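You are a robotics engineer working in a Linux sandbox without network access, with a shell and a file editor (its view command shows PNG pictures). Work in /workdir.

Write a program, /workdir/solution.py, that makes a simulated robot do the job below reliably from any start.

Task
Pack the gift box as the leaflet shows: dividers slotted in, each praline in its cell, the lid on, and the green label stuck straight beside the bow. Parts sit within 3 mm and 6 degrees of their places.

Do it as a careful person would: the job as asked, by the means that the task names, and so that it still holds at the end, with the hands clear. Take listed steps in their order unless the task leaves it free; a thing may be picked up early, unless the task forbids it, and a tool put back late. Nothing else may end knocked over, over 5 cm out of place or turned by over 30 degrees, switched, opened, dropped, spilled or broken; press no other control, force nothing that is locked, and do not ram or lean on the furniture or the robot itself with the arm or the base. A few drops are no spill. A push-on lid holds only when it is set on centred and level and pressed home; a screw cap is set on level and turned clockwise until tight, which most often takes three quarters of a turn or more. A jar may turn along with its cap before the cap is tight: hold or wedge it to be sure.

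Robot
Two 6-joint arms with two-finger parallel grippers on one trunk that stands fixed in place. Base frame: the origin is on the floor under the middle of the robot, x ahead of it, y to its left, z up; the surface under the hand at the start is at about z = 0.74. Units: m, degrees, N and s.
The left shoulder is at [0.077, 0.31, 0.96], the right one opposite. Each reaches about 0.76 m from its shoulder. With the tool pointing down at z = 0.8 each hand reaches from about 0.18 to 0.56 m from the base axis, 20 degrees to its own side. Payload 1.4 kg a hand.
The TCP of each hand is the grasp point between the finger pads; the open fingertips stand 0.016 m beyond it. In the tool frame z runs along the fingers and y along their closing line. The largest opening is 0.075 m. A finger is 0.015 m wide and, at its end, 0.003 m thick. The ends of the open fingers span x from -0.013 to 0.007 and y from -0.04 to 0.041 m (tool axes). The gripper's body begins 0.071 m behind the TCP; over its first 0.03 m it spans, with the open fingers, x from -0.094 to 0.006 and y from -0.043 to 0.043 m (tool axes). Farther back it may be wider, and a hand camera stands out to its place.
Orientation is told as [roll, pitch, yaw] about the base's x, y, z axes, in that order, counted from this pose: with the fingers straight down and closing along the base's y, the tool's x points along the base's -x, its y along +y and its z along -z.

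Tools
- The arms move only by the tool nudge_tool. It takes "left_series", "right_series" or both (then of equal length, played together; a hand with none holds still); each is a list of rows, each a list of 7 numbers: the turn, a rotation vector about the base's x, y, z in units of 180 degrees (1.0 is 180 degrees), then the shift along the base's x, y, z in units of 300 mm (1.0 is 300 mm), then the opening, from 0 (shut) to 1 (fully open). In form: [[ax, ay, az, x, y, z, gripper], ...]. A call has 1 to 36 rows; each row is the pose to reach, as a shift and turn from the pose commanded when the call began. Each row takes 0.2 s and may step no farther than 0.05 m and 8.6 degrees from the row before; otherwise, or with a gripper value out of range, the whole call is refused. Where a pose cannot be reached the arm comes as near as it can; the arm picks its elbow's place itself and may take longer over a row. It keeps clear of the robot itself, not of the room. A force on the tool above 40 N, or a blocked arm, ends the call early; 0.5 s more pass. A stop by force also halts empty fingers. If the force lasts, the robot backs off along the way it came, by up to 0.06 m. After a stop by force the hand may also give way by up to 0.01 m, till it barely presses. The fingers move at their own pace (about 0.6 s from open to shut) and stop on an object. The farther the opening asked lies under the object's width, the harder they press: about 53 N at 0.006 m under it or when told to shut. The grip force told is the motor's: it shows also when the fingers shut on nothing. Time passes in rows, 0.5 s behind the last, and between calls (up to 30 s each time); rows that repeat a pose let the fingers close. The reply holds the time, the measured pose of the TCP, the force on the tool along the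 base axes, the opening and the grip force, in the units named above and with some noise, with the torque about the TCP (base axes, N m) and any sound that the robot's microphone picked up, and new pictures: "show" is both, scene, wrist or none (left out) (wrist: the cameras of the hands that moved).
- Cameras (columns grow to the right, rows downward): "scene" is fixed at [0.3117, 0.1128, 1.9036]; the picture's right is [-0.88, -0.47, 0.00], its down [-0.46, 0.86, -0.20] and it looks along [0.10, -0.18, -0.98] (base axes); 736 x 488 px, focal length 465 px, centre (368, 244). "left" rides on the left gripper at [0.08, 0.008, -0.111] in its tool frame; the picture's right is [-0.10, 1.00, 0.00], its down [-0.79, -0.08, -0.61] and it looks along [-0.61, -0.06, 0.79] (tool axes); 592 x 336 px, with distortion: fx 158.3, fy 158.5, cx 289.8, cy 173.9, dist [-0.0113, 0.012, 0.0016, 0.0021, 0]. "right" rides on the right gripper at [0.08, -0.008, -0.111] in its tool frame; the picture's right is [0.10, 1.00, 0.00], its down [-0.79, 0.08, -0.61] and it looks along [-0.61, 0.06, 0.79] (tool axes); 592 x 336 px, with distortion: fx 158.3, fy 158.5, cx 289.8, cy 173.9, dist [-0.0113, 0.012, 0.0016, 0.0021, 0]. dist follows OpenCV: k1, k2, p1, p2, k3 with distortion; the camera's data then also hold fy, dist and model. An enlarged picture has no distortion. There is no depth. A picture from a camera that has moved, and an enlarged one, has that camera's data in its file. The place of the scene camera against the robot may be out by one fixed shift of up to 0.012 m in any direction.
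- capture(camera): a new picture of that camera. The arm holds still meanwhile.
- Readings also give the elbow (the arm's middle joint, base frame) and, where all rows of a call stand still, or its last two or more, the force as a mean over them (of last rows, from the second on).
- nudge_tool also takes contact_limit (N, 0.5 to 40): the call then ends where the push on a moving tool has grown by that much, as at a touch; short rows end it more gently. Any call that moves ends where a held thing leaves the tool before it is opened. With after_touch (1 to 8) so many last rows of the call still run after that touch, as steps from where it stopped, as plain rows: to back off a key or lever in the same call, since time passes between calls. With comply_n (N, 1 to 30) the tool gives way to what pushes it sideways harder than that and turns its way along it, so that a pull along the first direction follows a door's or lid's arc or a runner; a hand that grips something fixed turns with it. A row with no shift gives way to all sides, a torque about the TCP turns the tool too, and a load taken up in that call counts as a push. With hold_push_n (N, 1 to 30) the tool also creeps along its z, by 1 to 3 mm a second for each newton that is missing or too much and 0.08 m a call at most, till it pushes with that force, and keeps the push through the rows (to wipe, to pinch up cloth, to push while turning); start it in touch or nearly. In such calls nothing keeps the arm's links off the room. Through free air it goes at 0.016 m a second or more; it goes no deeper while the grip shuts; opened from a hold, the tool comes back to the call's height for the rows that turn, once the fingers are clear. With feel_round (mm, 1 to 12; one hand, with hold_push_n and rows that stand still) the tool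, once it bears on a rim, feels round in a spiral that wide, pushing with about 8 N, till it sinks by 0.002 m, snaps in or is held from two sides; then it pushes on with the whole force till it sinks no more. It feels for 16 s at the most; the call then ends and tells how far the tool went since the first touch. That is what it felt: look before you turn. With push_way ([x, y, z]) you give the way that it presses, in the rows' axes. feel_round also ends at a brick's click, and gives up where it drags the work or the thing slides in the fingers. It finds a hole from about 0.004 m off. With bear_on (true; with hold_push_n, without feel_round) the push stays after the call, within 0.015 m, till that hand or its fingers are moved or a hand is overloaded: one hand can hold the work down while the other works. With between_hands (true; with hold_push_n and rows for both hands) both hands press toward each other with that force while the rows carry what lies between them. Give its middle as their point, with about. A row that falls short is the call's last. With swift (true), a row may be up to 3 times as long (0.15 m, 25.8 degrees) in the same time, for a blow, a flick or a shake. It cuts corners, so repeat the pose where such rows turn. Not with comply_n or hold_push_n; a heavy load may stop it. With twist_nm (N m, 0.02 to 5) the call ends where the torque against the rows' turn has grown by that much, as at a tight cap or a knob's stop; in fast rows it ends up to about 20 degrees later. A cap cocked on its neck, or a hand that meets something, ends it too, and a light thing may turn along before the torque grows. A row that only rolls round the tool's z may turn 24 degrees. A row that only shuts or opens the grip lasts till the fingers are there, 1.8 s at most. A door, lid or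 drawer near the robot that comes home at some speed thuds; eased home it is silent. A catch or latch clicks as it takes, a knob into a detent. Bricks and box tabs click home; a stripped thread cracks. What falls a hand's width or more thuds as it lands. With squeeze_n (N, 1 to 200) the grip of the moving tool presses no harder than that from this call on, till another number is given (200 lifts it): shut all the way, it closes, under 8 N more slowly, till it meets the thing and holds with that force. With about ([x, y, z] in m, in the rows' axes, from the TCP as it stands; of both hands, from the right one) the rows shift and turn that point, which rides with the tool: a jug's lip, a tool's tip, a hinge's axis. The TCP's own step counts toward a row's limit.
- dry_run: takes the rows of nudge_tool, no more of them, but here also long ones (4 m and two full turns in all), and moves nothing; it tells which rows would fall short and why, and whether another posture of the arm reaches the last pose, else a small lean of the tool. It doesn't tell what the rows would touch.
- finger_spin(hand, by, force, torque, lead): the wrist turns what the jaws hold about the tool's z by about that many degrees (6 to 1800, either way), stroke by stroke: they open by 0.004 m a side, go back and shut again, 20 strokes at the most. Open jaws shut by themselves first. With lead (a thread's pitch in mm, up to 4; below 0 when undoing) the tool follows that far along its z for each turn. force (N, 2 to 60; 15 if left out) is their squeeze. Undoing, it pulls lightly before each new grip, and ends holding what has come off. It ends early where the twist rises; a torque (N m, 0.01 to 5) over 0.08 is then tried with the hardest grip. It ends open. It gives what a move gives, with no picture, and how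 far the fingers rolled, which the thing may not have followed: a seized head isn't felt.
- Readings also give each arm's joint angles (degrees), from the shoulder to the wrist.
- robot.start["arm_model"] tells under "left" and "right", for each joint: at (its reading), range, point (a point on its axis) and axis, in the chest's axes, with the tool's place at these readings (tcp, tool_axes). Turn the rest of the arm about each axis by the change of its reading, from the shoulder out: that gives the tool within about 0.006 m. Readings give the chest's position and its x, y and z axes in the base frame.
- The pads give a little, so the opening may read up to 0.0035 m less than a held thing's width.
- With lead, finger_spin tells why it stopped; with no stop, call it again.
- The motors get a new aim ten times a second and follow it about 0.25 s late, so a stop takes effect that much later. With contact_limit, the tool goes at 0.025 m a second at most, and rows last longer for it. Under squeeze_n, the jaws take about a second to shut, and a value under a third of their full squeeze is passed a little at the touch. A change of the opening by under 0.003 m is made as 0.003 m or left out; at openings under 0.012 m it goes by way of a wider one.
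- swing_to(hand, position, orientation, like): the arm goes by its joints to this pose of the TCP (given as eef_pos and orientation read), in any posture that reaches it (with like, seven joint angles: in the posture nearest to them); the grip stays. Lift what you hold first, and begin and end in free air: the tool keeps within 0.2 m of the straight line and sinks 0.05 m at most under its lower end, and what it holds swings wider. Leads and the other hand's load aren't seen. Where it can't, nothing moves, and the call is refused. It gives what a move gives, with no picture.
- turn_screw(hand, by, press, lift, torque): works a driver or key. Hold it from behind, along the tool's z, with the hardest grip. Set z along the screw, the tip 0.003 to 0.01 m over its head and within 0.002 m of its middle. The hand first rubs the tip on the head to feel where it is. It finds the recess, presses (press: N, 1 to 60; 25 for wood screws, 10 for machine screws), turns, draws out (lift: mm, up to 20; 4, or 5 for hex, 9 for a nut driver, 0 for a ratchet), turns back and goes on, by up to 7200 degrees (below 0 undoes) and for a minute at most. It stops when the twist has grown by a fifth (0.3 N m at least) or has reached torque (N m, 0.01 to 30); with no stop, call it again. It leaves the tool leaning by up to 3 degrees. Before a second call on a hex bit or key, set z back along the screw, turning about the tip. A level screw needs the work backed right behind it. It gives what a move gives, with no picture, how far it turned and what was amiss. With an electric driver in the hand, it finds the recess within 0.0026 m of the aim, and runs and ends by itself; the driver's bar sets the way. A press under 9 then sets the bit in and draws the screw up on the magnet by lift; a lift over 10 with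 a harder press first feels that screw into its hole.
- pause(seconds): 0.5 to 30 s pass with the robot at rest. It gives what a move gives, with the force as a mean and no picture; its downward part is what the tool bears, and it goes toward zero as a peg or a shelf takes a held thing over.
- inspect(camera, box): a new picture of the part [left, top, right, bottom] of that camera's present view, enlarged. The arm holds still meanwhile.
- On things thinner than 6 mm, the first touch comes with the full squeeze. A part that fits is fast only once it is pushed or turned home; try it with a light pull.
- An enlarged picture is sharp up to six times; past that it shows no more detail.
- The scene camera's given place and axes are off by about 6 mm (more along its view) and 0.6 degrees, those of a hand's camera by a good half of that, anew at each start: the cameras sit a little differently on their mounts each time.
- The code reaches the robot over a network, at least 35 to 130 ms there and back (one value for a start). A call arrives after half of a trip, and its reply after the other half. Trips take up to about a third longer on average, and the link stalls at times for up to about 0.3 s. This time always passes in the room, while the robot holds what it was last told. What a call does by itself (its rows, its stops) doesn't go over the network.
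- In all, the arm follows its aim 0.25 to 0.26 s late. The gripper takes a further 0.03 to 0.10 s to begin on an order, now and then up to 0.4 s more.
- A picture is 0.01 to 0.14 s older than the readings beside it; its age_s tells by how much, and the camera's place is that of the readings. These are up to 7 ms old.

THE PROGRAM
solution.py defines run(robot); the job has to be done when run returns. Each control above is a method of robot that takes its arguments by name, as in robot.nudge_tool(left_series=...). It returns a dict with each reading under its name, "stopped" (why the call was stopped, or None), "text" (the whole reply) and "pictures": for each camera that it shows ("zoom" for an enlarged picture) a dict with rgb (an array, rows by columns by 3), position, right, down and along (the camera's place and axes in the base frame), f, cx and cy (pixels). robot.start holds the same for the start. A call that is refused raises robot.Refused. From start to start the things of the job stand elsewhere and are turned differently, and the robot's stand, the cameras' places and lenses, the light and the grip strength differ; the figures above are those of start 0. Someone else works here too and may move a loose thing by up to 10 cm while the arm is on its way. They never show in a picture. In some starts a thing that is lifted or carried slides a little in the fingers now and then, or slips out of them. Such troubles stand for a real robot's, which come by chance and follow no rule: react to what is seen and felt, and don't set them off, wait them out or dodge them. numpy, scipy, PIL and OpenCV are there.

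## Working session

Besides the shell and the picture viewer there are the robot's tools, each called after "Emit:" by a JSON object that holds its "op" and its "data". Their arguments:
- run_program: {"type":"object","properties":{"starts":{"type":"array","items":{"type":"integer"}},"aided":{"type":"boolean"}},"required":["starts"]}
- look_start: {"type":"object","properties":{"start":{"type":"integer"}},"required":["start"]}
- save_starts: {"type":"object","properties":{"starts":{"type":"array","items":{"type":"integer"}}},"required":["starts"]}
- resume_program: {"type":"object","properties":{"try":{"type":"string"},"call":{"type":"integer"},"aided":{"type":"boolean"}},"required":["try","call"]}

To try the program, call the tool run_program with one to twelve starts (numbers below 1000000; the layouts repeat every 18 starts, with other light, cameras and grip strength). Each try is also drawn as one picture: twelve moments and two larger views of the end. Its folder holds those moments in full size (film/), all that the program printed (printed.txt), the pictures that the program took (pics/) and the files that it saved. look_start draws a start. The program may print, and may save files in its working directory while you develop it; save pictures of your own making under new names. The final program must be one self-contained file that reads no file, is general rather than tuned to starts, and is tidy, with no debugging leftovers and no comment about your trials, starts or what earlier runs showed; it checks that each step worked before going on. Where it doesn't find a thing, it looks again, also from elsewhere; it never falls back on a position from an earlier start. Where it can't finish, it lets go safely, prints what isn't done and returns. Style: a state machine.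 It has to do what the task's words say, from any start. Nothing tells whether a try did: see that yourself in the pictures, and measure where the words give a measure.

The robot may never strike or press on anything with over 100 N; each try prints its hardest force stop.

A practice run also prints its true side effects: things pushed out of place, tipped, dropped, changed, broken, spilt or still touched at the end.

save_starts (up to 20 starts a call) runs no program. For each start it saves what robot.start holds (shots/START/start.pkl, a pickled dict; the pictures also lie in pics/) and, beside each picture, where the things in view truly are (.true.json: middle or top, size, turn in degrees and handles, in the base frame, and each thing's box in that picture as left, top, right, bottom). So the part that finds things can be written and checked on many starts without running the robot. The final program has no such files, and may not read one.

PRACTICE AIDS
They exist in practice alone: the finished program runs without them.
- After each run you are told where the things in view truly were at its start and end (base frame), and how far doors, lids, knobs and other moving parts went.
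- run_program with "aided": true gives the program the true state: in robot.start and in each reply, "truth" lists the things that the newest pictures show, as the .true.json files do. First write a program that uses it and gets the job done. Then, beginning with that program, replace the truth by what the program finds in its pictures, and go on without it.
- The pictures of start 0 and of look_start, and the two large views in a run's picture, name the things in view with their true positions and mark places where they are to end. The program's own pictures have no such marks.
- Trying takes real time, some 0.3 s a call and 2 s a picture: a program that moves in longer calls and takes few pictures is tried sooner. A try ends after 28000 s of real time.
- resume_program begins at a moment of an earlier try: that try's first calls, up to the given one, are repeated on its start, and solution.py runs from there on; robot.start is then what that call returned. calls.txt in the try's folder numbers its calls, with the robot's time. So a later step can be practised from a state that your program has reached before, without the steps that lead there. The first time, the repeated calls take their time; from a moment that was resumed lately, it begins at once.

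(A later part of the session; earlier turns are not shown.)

Emit:
{"op": "run_program", "data": {"starts": [163,169,170,171,174,179,435,172,176,178,166,167], "aided": true}}

```text
start 163: the program ran to its end; ended at 1664 s after 720 calls; force stops 0; side effects: none; picture: runs/048_start163/film.png
truly, at the start (base frame, m): praline box middle [0.471, -0.16, 0.756], turned -101.0 degrees; long divider middle [0.596, -0.452, 0.752], turned -70.0 degrees; short divider middle [0.484, -0.386, 0.752], turned 20.0 degrees; short divider middle [0.501, -0.433, 0.752], turned 20.0 degrees; short divider middle [0.517, -0.48, 0.752], turned 20.0 degrees; short divider middle [0.534, -0.527, 0.752], turned 20.0 degrees; short divider middle [0.551, -0.574, 0.752], turned 20.0 degrees; dark dome praline middle [0.472, 0.08, 0.756], turned -135.0 degrees; dark dome praline middle [0.29, -0.074, 0.751], turned 72.0 degrees; white nut praline middle [0.61, 0.2, 0.754], turned -92.0 degrees; white nut praline middle [0.613, 0.155, 0.754], turned 115.0 degrees; square milk praline middle [0.326, 0.325, 0.75], turned -8.0 degrees; square milk praline middle [0.379, 0.106, 0.75], turned -80.0 degrees; pink fluted praline middle [0.549, 0.088, 0.756], turned -92.0 degrees; pink fluted praline middle [0.554, 0.017, 0.756], turned -124.0 degrees; green pistachio praline middle [0.606, 0.086, 0.755], turned -92.0 degrees
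truly, at the end (base frame, m): praline box middle [0.351, -0.208, 0.756], turned 159.0 degrees; long divider middle [0.352, -0.208, 0.753], turned -21.0 degrees; short divider middle [0.424, -0.236, 0.753], turned 69.0 degrees; short divider middle [0.388, -0.222, 0.753], turned 69.0 degrees; short divider middle [0.351, -0.208, 0.753], turned 69.0 degrees; short divider middle [0.315, -0.194, 0.753], turned 69.0 degrees; short divider middle [0.278, -0.179, 0.752], turned 69.0 degrees; dark dome praline middle [0.268, -0.155, 0.755], turned -142.0 degrees; dark dome praline middle [0.436, -0.261, 0.756], turned 96.0 degrees; white nut praline middle [0.398, -0.247, 0.754], turned -83.0 degrees; white nut praline middle [0.305, -0.168, 0.753], turned 94.0 degrees; square milk praline middle [0.363, -0.234, 0.755], turned -21.0 degrees; square milk praline middle [0.34, -0.184, 0.755], turned 158.0 degrees; pink fluted praline middle [0.325, -0.218, 0.755], turned -99.0 degrees; pink fluted praline middle [0.376, -0.197, 0.756], turned -131.0 degrees; green pistachio praline middle [0.29, -0.204, 0.755], turned -142.0 degrees
The gift box is packed.

start 169: the program ran to its end; ended at 1718 s after 764 calls; force stops 0; side effects: none; picture: runs/048_start169/film.png
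truly, at the start (base frame, m): praline box middle [0.402, -0.07, 0.756], turned -23.0 degrees; long divider middle [0.667, -0.334, 0.752], turned -93.0 degrees; short divider middle [0.588, -0.23, 0.752], turned -3.0 degrees; short divider middle [0.586, -0.28, 0.752], turned -3.0 degrees; short divider middle [0.584, -0.33, 0.752], turned -3.0 degrees; short divider middle [0.581, -0.38, 0.752], turned -3.0 degrees; short divider middle [0.579, -0.43, 0.752], turned -3.0 degrees; dark dome praline middle [0.403, 0.257, 0.751], turned -135.0 degrees; dark dome praline middle [0.305, 0.164, 0.751], turned -17.0 degrees; white nut praline middle [0.684, 0.273, 0.749], turned -1.0 degrees; white nut praline middle [0.63, 0.253, 0.754], turned -4.0 degrees; square milk praline middle [0.416, 0.42, 0.75], turned -163.0 degrees; square milk praline middle [0.497, 0.29, 0.755], turned 1.0 degrees; pink fluted praline middle [0.555, 0.193, 0.756], turned -89.0 degrees; pink fluted praline middle [0.556, 0.136, 0.756], turned -89.0 degrees; green pistachio praline middle [0.645, 0.197, 0.753], turned -46.0 degrees
truly, at the end (base frame, m): praline box middle [0.352, -0.126, 0.756], turned -21.0 degrees; long divider middle [0.352, -0.126, 0.753], turned 159.0 degrees; short divider middle [0.426, -0.153, 0.753], turned 69.0 degrees; short divider middle [0.389, -0.14, 0.753], turned 69.0 degrees; short divider middle [0.352, -0.125, 0.753], turned 69.0 degrees; short divider middle [0.315, -0.112, 0.753], turned 69.0 degrees; short divider middle [0.279, -0.098, 0.752], turned 69.0 degrees; dark dome praline middle [0.269, -0.073, 0.755], turned -156.0 degrees; dark dome praline middle [0.436, -0.178, 0.756], turned -10.0 degrees; white nut praline middle [0.305, -0.087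, 0.753], turned -38.0 degrees; white nut praline middle [0.402, -0.166, 0.754], turned -26.0 degrees; square milk praline middle [0.364, -0.152, 0.755], turned 159.0 degrees; square milk praline middle [0.342, -0.1, 0.755], turned -21.0 degrees; pink fluted praline middle [0.326, -0.138, 0.755], turned -110.0 degrees; pink fluted praline middle [0.377, -0.114, 0.756], turned -95.0 degrees; green pistachio praline middle [0.413, -0.127, 0.755], turned -82.0 degrees
The gift box is packed.

start 170: the program ran to its end; ended at 1604 s after 723 calls; force stops 0; side effects: none; picture: runs/048_start170/film.png
truly, at the start (base frame, m): praline box middle [0.39, -0.141, 0.756], turned 58.0 degrees; long divider middle [0.587, -0.408, 0.752], turned -60.0 degrees; short divider middle [0.464, -0.364, 0.752], turned 30.0 degrees; short divider middle [0.49, -0.407, 0.752], turned 30.0 degrees; short divider middle [0.515, -0.45, 0.752], turned 30.0 degrees; short divider middle [0.54, -0.493, 0.752], turned 30.0 degrees; short divider middle [0.566, -0.536, 0.752], turned 30.0 degrees; dark dome praline middle [0.488, 0.151, 0.756], turned -90.0 degrees; dark dome praline middle [0.478, 0.096, 0.756], turned -87.0 degrees; white nut praline middle [0.666, 0.287, 0.749], turned 34.0 degrees; white nut praline middle [0.72, 0.213, 0.749], turned 92.0 degrees; square milk praline middle [0.466, 0.283, 0.755], turned -40.0 degrees; square milk praline middle [0.41, 0.111, 0.75], turned -170.0 degrees; pink fluted praline middle [0.577, 0.156, 0.756], turned 22.0 degrees; pink fluted praline middle [0.545, 0.094, 0.756], turned -90.0 degrees; green pistachio praline middle [0.692, 0.114, 0.75], turned 154.0 degrees
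truly, at the end (base frame, m): praline box middle [0.367, -0.162, 0.756], turned -29.0 degrees; long divider middle [0.367, -0.162, 0.753], turned -29.0 degrees; short divider middle [0.436, -0.2, 0.753], turned 61.0 degrees; short divider middle [0.401, -0.181, 0.753], turned 61.0 degrees; short divider middle [0.367, -0.162, 0.753], turned 61.0 degrees; short divider middle [0.333, -0.142, 0.753], turned 61.0 degrees; short divider middle [0.299, -0.123, 0.752], turned 61.0 degrees; dark dome praline middle [0.44, -0.225, 0.756], turned -104.0 degrees; dark dome praline middle [0.292, -0.096, 0.755], turned -105.0 degrees; white nut praline middle [0.407, -0.206, 0.754], turned -10.0 degrees; white nut praline middle [0.327, -0.117, 0.754], turned 62.0 degrees; square milk praline middle [0.374, -0.187, 0.755], turned -29.0 degrees; square milk praline middle [0.36, -0.137, 0.755], turned 150.0 degrees; pink fluted praline middle [0.393, -0.154, 0.756], turned -8.0 degrees; pink fluted praline middle [0.339, -0.168, 0.755], turned -105.0 degrees; green pistachio praline middle [0.428, -0.173, 0.755], turned 90.0 degrees
The gift box is packed.

start 171: the program ran to its end; ended at 1600 s after 700 calls; force stops 0; side effects: none; picture: runs/048_start171/film.png
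truly, at the start (base frame, m): praline box middle [0.469, -0.128, 0.756], turned -88.0 degrees; long divider middle [0.526, -0.449, 0.752], turned -100.0 degrees; short divider middle [0.461, -0.337, 0.752], turned -10.0 degrees; short divider middle [0.452, -0.386, 0.752], turned -10.0 degrees; short divider middle [0.444, -0.435, 0.752], turned -10.0 degrees; short divider middle [0.435, -0.484, 0.752], turned -10.0 degrees; short divider middle [0.427, -0.534, 0.752], turned -10.0 degrees; dark dome praline middle [0.397, 0.143, 0.756], turned -69.0 degrees; dark dome praline middle [0.402, 0.064, 0.756], turned 79.0 degrees; white nut praline middle [0.629, 0.145, 0.749], turned 20.0 degrees; white nut praline middle [0.64, 0.223, 0.749], turned 146.0 degrees; square milk praline middle [0.441, 0.232, 0.755], turned 40.0 degrees; square milk praline middle [0.417, 0.186, 0.755], turned -86.0 degrees; pink fluted praline middle [0.477, 0.133, 0.756], turned -86.0 degrees; pink fluted praline middle [0.513, 0.057, 0.756], turned -3.0 degrees; green pistachio praline middle [0.706, 0.194, 0.75], turned 143.0 degrees
truly, at the end (base frame, m): praline box middle [0.372, -0.156, 0.756], turned 148.0 degrees; long divider middle [0.373, -0.155, 0.753], turned 149.0 degrees; short divider middle [0.439, -0.197, 0.753], turned 59.0 degrees; short divider middle [0.406, -0.176, 0.753], turned 59.0 degrees; short divider middle [0.373, -0.156, 0.753], turned 58.0 degrees; short divider middle [0.339, -0.135, 0.753], turned 58.0 degrees; short divider middle [0.306, -0.114, 0.752], turned 58.0 degrees; dark dome praline middle [0.445, -0.223, 0.756], turned -89.0 degrees; dark dome praline middle [0.3, -0.088, 0.755], turned 77.0 degrees; white nut praline middle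 [0.333, -0.109, 0.754], turned -13.0 degrees; white nut praline middle [0.413, -0.202, 0.754], turned 114.0 degrees; square milk praline middle [0.366, -0.129, 0.755], turned -32.0 degrees; square milk praline middle [0.378, -0.181, 0.755], turned 149.0 degrees; pink fluted praline middle [0.346, -0.161, 0.755], turned -103.0 degrees; pink fluted praline middle [0.399, -0.15, 0.756], turned -19.0 degrees; green pistachio praline middle [0.433, -0.169, 0.755], turned 89.0 degrees
The gift box is packed.

start 174: the program ran to its end; ended at 1670 s after 735 calls; force stops 0; side effects: none; picture: runs/048_start174/film.png
truly, at the start (base frame, m): praline box middle [0.402, -0.098, 0.756], turned 82.0 degrees; long divider middle [0.476, -0.4, 0.752], turned -72.0 degrees; short divider middle [0.366, -0.331, 0.752], turned 18.0 degrees; short divider middle [0.382, -0.378, 0.752], turned 18.0 degrees; short divider middle [0.397, -0.426, 0.752], turned 18.0 degrees; short divider middle [0.413, -0.474, 0.752], turned 18.0 degrees; short divider middle [0.428, -0.521, 0.752], turned 18.0 degrees; dark dome praline middle [0.396, 0.12, 0.756], turned 143.0 degrees; dark dome praline middle [0.378, 0.061, 0.754], turned -57.0 degrees; white nut praline middle [0.725, 0.238, 0.749], turned 97.0 degrees; white nut praline middle [0.511, 0.269, 0.752], turned 97.0 degrees; square milk praline middle [0.334, 0.29, 0.754], turned -67.0 degrees; square milk praline middle [0.351, 0.201, 0.755], turned 48.0 degrees; pink fluted praline middle [0.441, 0.164, 0.756], turned -78.0 degrees; pink fluted praline middle [0.435, 0.073, 0.754], turned -98.0 degrees; green pistachio praline middle [0.522, 0.178, 0.755], turned -154.0 degrees
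truly, at the end (base frame, m): praline box middle [0.352, -0.138, 0.756], turned -19.0 degrees; long divider middle [0.351, -0.138, 0.753], turned -19.0 degrees; short divider middle [0.425, -0.164, 0.753], turned 71.0 degrees; short divider middle [0.389, -0.151, 0.753], turned 71.0 degrees; short divider middle [0.351, -0.138, 0.753], turned 71.0 degrees; short divider middle [0.315, -0.125, 0.753], turned 71.0 degrees; short divider middle [0.277, -0.113, 0.752], turned 71.0 degrees; dark dome praline middle [0.438, -0.187, 0.756], turned 138.0 degrees; dark dome praline middle [0.266, -0.089, 0.755], turned -2.0 degrees; white nut praline middle [0.303, -0.101, 0.753], turned 76.0 degrees; white nut praline middle [0.401, -0.174, 0.754], turned 62.0 degrees; square milk praline middle [0.364, -0.164, 0.755], turned -20.0 degrees; square milk praline middle [0.34, -0.114, 0.755], turned -19.0 degrees; pink fluted praline middle [0.326, -0.15, 0.755], turned -85.0 degrees; pink fluted praline middle [0.376, -0.124, 0.756], turned -57.0 degrees; green pistachio praline middle [0.29, -0.137, 0.755], turned 161.0 degrees
The gift box is packed.

start 179: the program ran to its end; ended at 1564 s after 693 calls; force stops 0; side effects: none; picture: runs/048_start179/film.png
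truly, at the start (base frame, m): praline box middle [0.411, -0.224, 0.756], turned 152.0 degrees; long divider middle [0.529, -0.532, 0.752], turned -107.0 degrees; short divider middle [0.48, -0.411, 0.752], turned -17.0 degrees; short divider middle [0.465, -0.459, 0.752], turned -17.0 degrees; short divider middle [0.45, -0.507, 0.752], turned -17.0 degrees; short divider middle [0.435, -0.555, 0.752], turned -17.0 degrees; short divider middle [0.42, -0.602, 0.752], turned -17.0 degrees; dark dome praline middle [0.466, 0.017, 0.755], turned -38.0 degrees; dark dome praline middle [0.418, -0.038, 0.751], turned -14.0 degrees; white nut praline middle [0.618, 0.151, 0.754], turned -94.0 degrees; white nut praline middle [0.619, 0.106, 0.754], turned 177.0 degrees; square milk praline middle [0.445, 0.292, 0.75], turned -12.0 degrees; square milk praline middle [0.372, 0.13, 0.75], turned 76.0 degrees; pink fluted praline middle [0.554, 0.041, 0.756], turned -94.0 degrees; pink fluted praline middle [0.527, -0.027, 0.756], turned -74.0 degrees; green pistachio praline middle [0.611, 0.037, 0.755], turned -94.0 degrees
truly, at the end (base frame, m): praline box middle [0.368, -0.157, 0.756], turned 146.0 degrees; long divider middle [0.368, -0.157, 0.753], turned 147.0 degrees; short divider middle [0.433, -0.201, 0.753], turned 56.0 degrees; short divider middle [0.401, -0.179, 0.753], turned 56.0 degrees; short divider middle [0.368, -0.157, 0.753], turned 57.0 degrees; short divider middle [0.335, -0.136, 0.753], turned 57.0 degrees; short divider middle [0.303, -0.114, 0.752], turned 56.0 degrees; dark dome praline middle [0.298, -0.087, 0.755], turned -70.0 degrees; dark dome praline middle [0.437, -0.226, 0.756], turned -2.0 degrees; white nut praline middle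 [0.404, -0.205, 0.754], turned -102.0 degrees; white nut praline middle [0.329, -0.108, 0.754], turned 158.0 degrees; square milk praline middle [0.364, -0.13, 0.755], turned -34.0 degrees; square milk praline middle [0.373, -0.183, 0.755], turned -34.0 degrees; pink fluted praline middle [0.395, -0.15, 0.756], turned -112.0 degrees; pink fluted praline middle [0.341, -0.163, 0.755], turned -47.0 degrees; green pistachio praline middle [0.307, -0.142, 0.755], turned -154.0 degrees
The gift box is packed.

start 435: the program ran to its end; ended at 2012 s after 799 calls; force stops 0; side effects: none; picture: runs/048_start435/film.png
truly, at the start (base frame, m): praline box middle [0.392, -0.178, 0.756], turned -106.0 degrees; long divider middle [0.469, -0.505, 0.752], turned -114.0 degrees; short divider middle [0.433, -0.38, 0.752], turned -24.0 degrees; short divider middle [0.413, -0.425, 0.752], turned -24.0 degrees; short divider middle [0.393, -0.471, 0.752], turned -24.0 degrees; short divider middle [0.373, -0.517, 0.752], turned -24.0 degrees; short divider middle [0.352, -0.563, 0.752], turned -24.0 degrees; dark dome praline middle [0.488, 0.115, 0.756], turned 54.0 degrees; dark dome praline middle [0.478, 0.056, 0.756], turned -87.0 degrees; white nut praline middle [0.602, 0.215, 0.754], turned -90.0 degrees; white nut praline middle [0.665, 0.145, 0.749], turned -52.0 degrees; square milk praline middle [0.488, 0.216, 0.755], turned -90.0 degrees; square milk praline middle [0.488, 0.159, 0.755], turned -90.0 degrees; pink fluted praline middle [0.545, 0.102, 0.756], turned -90.0 degrees; pink fluted praline middle [0.57, 0.031, 0.756], turned -173.0 degrees; green pistachio praline middle [0.64, 0.085, 0.753], turned 68.0 degrees
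truly, at the end (base frame, m): praline box middle [0.364, -0.159, 0.756], turned 150.0 degrees; long divider middle [0.364, -0.158, 0.753], turned 150.0 degrees; short divider middle [0.432, -0.198, 0.753], turned 60.0 degrees; short divider middle [0.398, -0.178, 0.753], turned 60.0 degrees; short divider middle [0.364, -0.159, 0.753], turned 60.0 degrees; short divider middle [0.33, -0.139, 0.753], turned 60.0 degrees; short divider middle [0.297, -0.119, 0.752], turned 60.0 degrees; dark dome praline middle [0.437, -0.224, 0.756], turned 39.0 degrees; dark dome praline middle [0.289, -0.092, 0.755], turned -102.0 degrees; white nut praline middle [0.405, -0.204, 0.754], turned -120.0 degrees; white nut praline middle [0.322, -0.111, 0.754], turned -84.0 degrees; square milk praline middle [0.357, -0.133, 0.755], turned 149.0 degrees; square milk praline middle [0.371, -0.184, 0.755], turned 150.0 degrees; pink fluted praline middle [0.337, -0.166, 0.755], turned -105.0 degrees; pink fluted praline middle [0.391, -0.149, 0.756], turned 171.0 degrees; green pistachio praline middle [0.302, -0.146, 0.755], turned 29.0 degrees
Giving up: the label is not to be seen
Not done: stick the label on

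start 172: the program ran to its end; ended at 1689 s after 756 calls; force stops 0; side effects: none; picture: runs/048_start172/film.png
truly, at the start (base frame, m): praline box middle [0.357, -0.073, 0.756], turned 38.0 degrees; long divider middle [0.538, -0.41, 0.752], turned -98.0 degrees; short divider middle [0.469, -0.299, 0.752], turned -8.0 degrees; short divider middle [0.462, -0.349, 0.752], turned -8.0 degrees; short divider middle [0.456, -0.398, 0.752], turned -8.0 degrees; short divider middle [0.449, -0.448, 0.752], turned -8.0 degrees; short divider middle [0.442, -0.497, 0.752], turned -8.0 degrees; dark dome praline middle [0.36, 0.11, 0.751], turned -29.0 degrees; dark dome praline middle [0.468, 0.091, 0.755], turned 167.0 degrees; white nut praline middle [0.684, 0.267, 0.749], turned -41.0 degrees; white nut praline middle [0.599, 0.24, 0.754], turned -10.0 degrees; square milk praline middle [0.396, 0.322, 0.75], turned 119.0 degrees; square milk praline middle [0.32, 0.232, 0.75], turned -22.0 degrees; pink fluted praline middle [0.554, 0.144, 0.756], turned -90.0 degrees; pink fluted praline middle [0.555, 0.087, 0.756], turned -90.0 degrees; green pistachio praline middle [0.609, 0.175, 0.755], turned 26.0 degrees
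truly, at the end (base frame, m): praline box middle [0.367, -0.136, 0.756], turned -23.0 degrees; long divider middle [0.367, -0.136, 0.753], turned 157.0 degrees; short divider middle [0.439, -0.166, 0.753], turned 67.0 degrees; short divider middle [0.403, -0.152, 0.753], turned 67.0 degrees; short divider middle [0.367, -0.136, 0.753], turned 67.0 degrees; short divider middle [0.331, -0.12, 0.753], turned 67.0 degrees; short divider middle [0.295, -0.105, 0.752], turned 67.0 degrees; dark dome praline middle [0.449, -0.19, 0.756], turned -35.0 degrees; dark dome praline middle [0.285, -0.08, 0.755], turned 130.0 degrees; white nut praline middle [0.321, -0.096, 0.754], turned -79.0 degrees; white nut praline middle [0.413, -0.176, 0.754], turned -32.0 degrees; square milk praline middle [0.376, -0.161, 0.755], turned -22.0 degrees; square milk praline middle [0.357, -0.11, 0.755], turned -23.0 degrees; pink fluted praline middle [0.341, -0.147, 0.755], turned -113.0 degrees; pink fluted praline middle [0.393, -0.125, 0.756], turned -100.0 degrees; green pistachio praline middle [0.305, -0.132, 0.755], turned -24.0 degrees
The gift box is packed.

start 176: the program ran to its end; ended at 1655 s after 752 calls; force stops 0; side effects: none; picture: runs/048_start176/film.png
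truly, at the start (base frame, m): praline box middle [0.378, -0.089, 0.756], turned 118.0 degrees; long divider middle [0.607, -0.366, 0.752], turned -89.0 degrees; short divider middle [0.522, -0.267, 0.752], turned 1.0 degrees; short divider middle [0.523, -0.317, 0.752], turned 1.0 degrees; short divider middle [0.524, -0.367, 0.752], turned 1.0 degrees; short divider middle [0.524, -0.417, 0.752], turned 1.0 degrees; short divider middle [0.525, -0.467, 0.752], turned 1.0 degrees; dark dome praline middle [0.452, 0.206, 0.754], turned -141.0 degrees; dark dome praline middle [0.38, 0.086, 0.751], turned 20.0 degrees; white nut praline middle [0.602, 0.315, 0.754], turned -90.0 degrees; white nut praline middle [0.694, 0.299, 0.749], turned 42.0 degrees; square milk praline middle [0.313, 0.351, 0.75], turned -155.0 degrees; square milk praline middle [0.372, 0.167, 0.75], turned -166.0 degrees; pink fluted praline middle [0.545, 0.201, 0.756], turned -90.0 degrees; pink fluted praline middle [0.496, 0.156, 0.756], turned -23.0 degrees; green pistachio praline middle [0.688, 0.218, 0.75], turned -50.0 degrees
truly, at the end (base frame, m): praline box middle [0.35, -0.13, 0.756], turned 160.0 degrees; long divider middle [0.35, -0.13, 0.753], turned 160.0 degrees; short divider middle [0.424, -0.157, 0.753], turned 70.0 degrees; short divider middle [0.386, -0.144, 0.753], turned 70.0 degrees; short divider middle [0.35, -0.131, 0.753], turned 70.0 degrees; short divider middle [0.313, -0.117, 0.753], turned 70.0 degrees; short divider middle [0.276, -0.103, 0.752], turned 70.0 degrees; dark dome praline middle [0.265, -0.079, 0.755], turned -177.0 degrees; dark dome praline middle [0.434, -0.181, 0.756], turned 29.0 degrees; white nut praline middle [0.399, -0.167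, 0.754], turned 146.0 degrees; white nut praline middle [0.301, -0.092, 0.753], turned 24.0 degrees; square milk praline middle [0.362, -0.155, 0.755], turned 160.0 degrees; square milk praline middle [0.339, -0.106, 0.755], turned 160.0 degrees; pink fluted praline middle [0.375, -0.119, 0.756], turned -109.0 degrees; pink fluted praline middle [0.324, -0.143, 0.755], turned -29.0 degrees; green pistachio praline middle [0.41, -0.133, 0.755], turned -79.0 degrees
The gift box is packed.

start 178: the program ran to its end; ended at 1680 s after 735 calls; force stops 0; side effects: none; picture: runs/048_start178/film.png
truly, at the start (base frame, m): praline box middle [0.408, -0.129, 0.756], turned 69.0 degrees; long divider middle [0.616, -0.45, 0.752], turned -103.0 degrees; short divider middle [0.557, -0.334, 0.752], turned -13.0 degrees; short divider middle [0.546, -0.383, 0.752], turned -13.0 degrees; short divider middle [0.535, -0.432, 0.752], turned -13.0 degrees; short divider middle [0.524, -0.48, 0.752], turned -13.0 degrees; short divider middle [0.513, -0.529, 0.752], turned -13.0 degrees; dark dome praline middle [0.317, 0.089, 0.751], turned -177.0 degrees; dark dome praline middle [0.409, 0.109, 0.751], turned 171.0 degrees; white nut praline middle [0.634, 0.258, 0.752], turned 169.0 degrees; white nut praline middle [0.602, 0.208, 0.754], turned -90.0 degrees; square milk praline middle [0.474, 0.34, 0.75], turned -159.0 degrees; square milk praline middle [0.483, 0.228, 0.755], turned 82.0 degrees; pink fluted praline middle [0.545, 0.152, 0.756], turned -90.0 degrees; pink fluted praline middle [0.553, 0.067, 0.755], turned -29.0 degrees; green pistachio praline middle [0.602, 0.152, 0.755], turned -90.0 degrees
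truly, at the end (base frame, m): praline box middle [0.364, -0.16, 0.756], turned -30.0 degrees; long divider middle [0.364, -0.16, 0.753], turned 150.0 degrees; short divider middle [0.432, -0.199, 0.753], turned 60.0 degrees; short divider middle [0.398, -0.18, 0.753], turned 60.0 degrees; short divider middle [0.364, -0.16, 0.753], turned 60.0 degrees; short divider middle [0.33, -0.14, 0.753], turned 60.0 degrees; short divider middle [0.296, -0.12, 0.752], turned 60.0 degrees; dark dome praline middle [0.437, -0.225, 0.756], turned -177.0 degrees; dark dome praline middle [0.291, -0.094, 0.755], turned 156.0 degrees; white nut praline middle [0.324, -0.114, 0.754], turned 136.0 degrees; white nut praline middle [0.404, -0.205, 0.754], turned -124.0 degrees; square milk praline middle [0.37, -0.186, 0.755], turned 150.0 degrees; square milk praline middle [0.357, -0.135, 0.755], turned -31.0 degrees; pink fluted praline middle [0.336, -0.167, 0.755], turned -120.0 degrees; pink fluted praline middle [0.39, -0.155, 0.756], turned 2.0 degrees; green pistachio praline middle [0.304, -0.146, 0.755], turned -150.0 degrees
The gift box is packed.

start 166: the program ran to its end; ended at 1683 s after 753 calls; force stops 0; side effects: none; picture: runs/048_start166/film.png
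truly, at the start (base frame, m): praline box middle [0.536, -0.131, 0.756], turned 92.0 degrees; long divider middle [0.512, -0.485, 0.752], turned -114.0 degrees; short divider middle [0.477, -0.36, 0.752], turned -24.0 degrees; short divider middle [0.457, -0.406, 0.752], turned -24.0 degrees; short divider middle [0.436, -0.451, 0.752], turned -24.0 degrees; short divider middle [0.416, -0.497, 0.752], turned -24.0 degrees; short divider middle [0.396, -0.543, 0.752], turned -24.0 degrees; dark dome praline middle [0.415, 0.138, 0.751], turned 0.0 degrees; dark dome praline middle [0.433, -0.02, 0.751], turned -58.0 degrees; white nut praline middle [0.789, 0.172, 0.749], turned -41.0 degrees; white nut praline middle [0.66, 0.181, 0.754], turned 38.0 degrees; square milk praline middle [0.418, 0.275, 0.75], turned 101.0 degrees; square milk praline middle [0.52, 0.194, 0.755], turned -121.0 degrees; pink fluted praline middle [0.595, 0.102, 0.756], turned -90.0 degrees; pink fluted praline middle [0.595, 0.045, 0.756], turned -90.0 degrees; green pistachio praline middle [0.715, 0.138, 0.75], turned -19.0 degrees
truly, at the end (base frame, m): praline box middle [0.372, -0.157, 0.756], turned -32.0 degrees; long divider middle [0.372, -0.157, 0.753], turned -32.0 degrees; short divider middle [0.439, -0.199, 0.753], turned 58.0 degrees; short divider middle [0.406, -0.178, 0.753], turned 58.0 degrees; short divider middle [0.372, -0.157, 0.753], turned 58.0 degrees; short divider middle [0.339, -0.136, 0.752], turned 58.0 degrees; short divider middle [0.306, -0.115, 0.752], turned 58.0 degrees; dark dome praline middle [0.445, -0.223, 0.756], turned -16.0 degrees; dark dome praline middle [0.3, -0.09, 0.755], turned -13.0 degrees; white nut praline middle [0.334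, -0.11, 0.753], turned -72.0 degrees; white nut praline middle [0.411, -0.203, 0.754], turned -24.0 degrees; square milk praline middle [0.379, -0.185, 0.755], turned -32.0 degrees; square milk praline middle [0.366, -0.129, 0.755], turned 148.0 degrees; pink fluted praline middle [0.346, -0.163, 0.755], turned -151.0 degrees; pink fluted praline middle [0.399, -0.149, 0.756], turned -136.0 degrees; green pistachio praline middle [0.432, -0.172, 0.755], turned -33.0 degrees
The gift box is packed.

start 167: the program ran to its end; ended at 1753 s after 792 calls; force stops 0; side effects: none; picture: runs/048_start167/film.png
truly, at the start (base frame, m): praline box middle [0.384, -0.087, 0.756], turned -54.0 degrees; long divider middle [0.59, -0.403, 0.752], turned -97.0 degrees; short divider middle [0.52, -0.293, 0.752], turned -7.0 degrees; short divider middle [0.514, -0.343, 0.752], turned -7.0 degrees; short divider middle [0.507, -0.392, 0.752], turned -7.0 degrees; short divider middle [0.501, -0.442, 0.752], turned -7.0 degrees; short divider middle [0.495, -0.492, 0.752], turned -7.0 degrees; dark dome praline middle [0.441, 0.136, 0.755], turned -135.0 degrees; dark dome praline middle [0.448, 0.07, 0.756], turned 31.0 degrees; white nut praline middle [0.589, 0.252, 0.754], turned -92.0 degrees; white nut praline middle [0.696, 0.16, 0.749], turned -82.0 degrees; square milk praline middle [0.454, 0.277, 0.755], turned -34.0 degrees; square milk praline middle [0.473, 0.2, 0.755], turned -92.0 degrees; pink fluted praline middle [0.527, 0.14, 0.756], turned -92.0 degrees; pink fluted praline middle [0.533, 0.051, 0.754], turned -13.0 degrees; green pistachio praline middle [0.609, 0.177, 0.755], turned 99.0 degrees
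truly, at the end (base frame, m): praline box middle [0.349, -0.141, 0.756], turned -21.0 degrees; long divider middle [0.349, -0.141, 0.753], turned 159.0 degrees; short divider middle [0.423, -0.17, 0.753], turned 69.0 degrees; short divider middle [0.386, -0.155, 0.753], turned 69.0 degrees; short divider middle [0.35, -0.141, 0.753], turned 69.0 degrees; short divider middle [0.313, -0.127, 0.753], turned 69.0 degrees; short divider middle [0.277, -0.113, 0.752], turned 68.0 degrees; dark dome praline middle [0.433, -0.193, 0.756], turned -173.0 degrees; dark dome praline middle [0.266, -0.088, 0.755], turned 25.0 degrees; white nut praline middle [0.396, -0.18, 0.754], turned -128.0 degrees; white nut praline middle [0.302, -0.101, 0.753], turned -133.0 degrees; square milk praline middle [0.36, -0.166, 0.755], turned -21.0 degrees; square milk praline middle [0.34, -0.115, 0.755], turned 159.0 degrees; pink fluted praline middle [0.324, -0.151, 0.755], turned -115.0 degrees; pink fluted praline middle [0.376, -0.132, 0.756], turned 56.0 degrees; green pistachio praline middle [0.288, -0.138, 0.755], turned 39.0 degrees
The gift box is packed.
```

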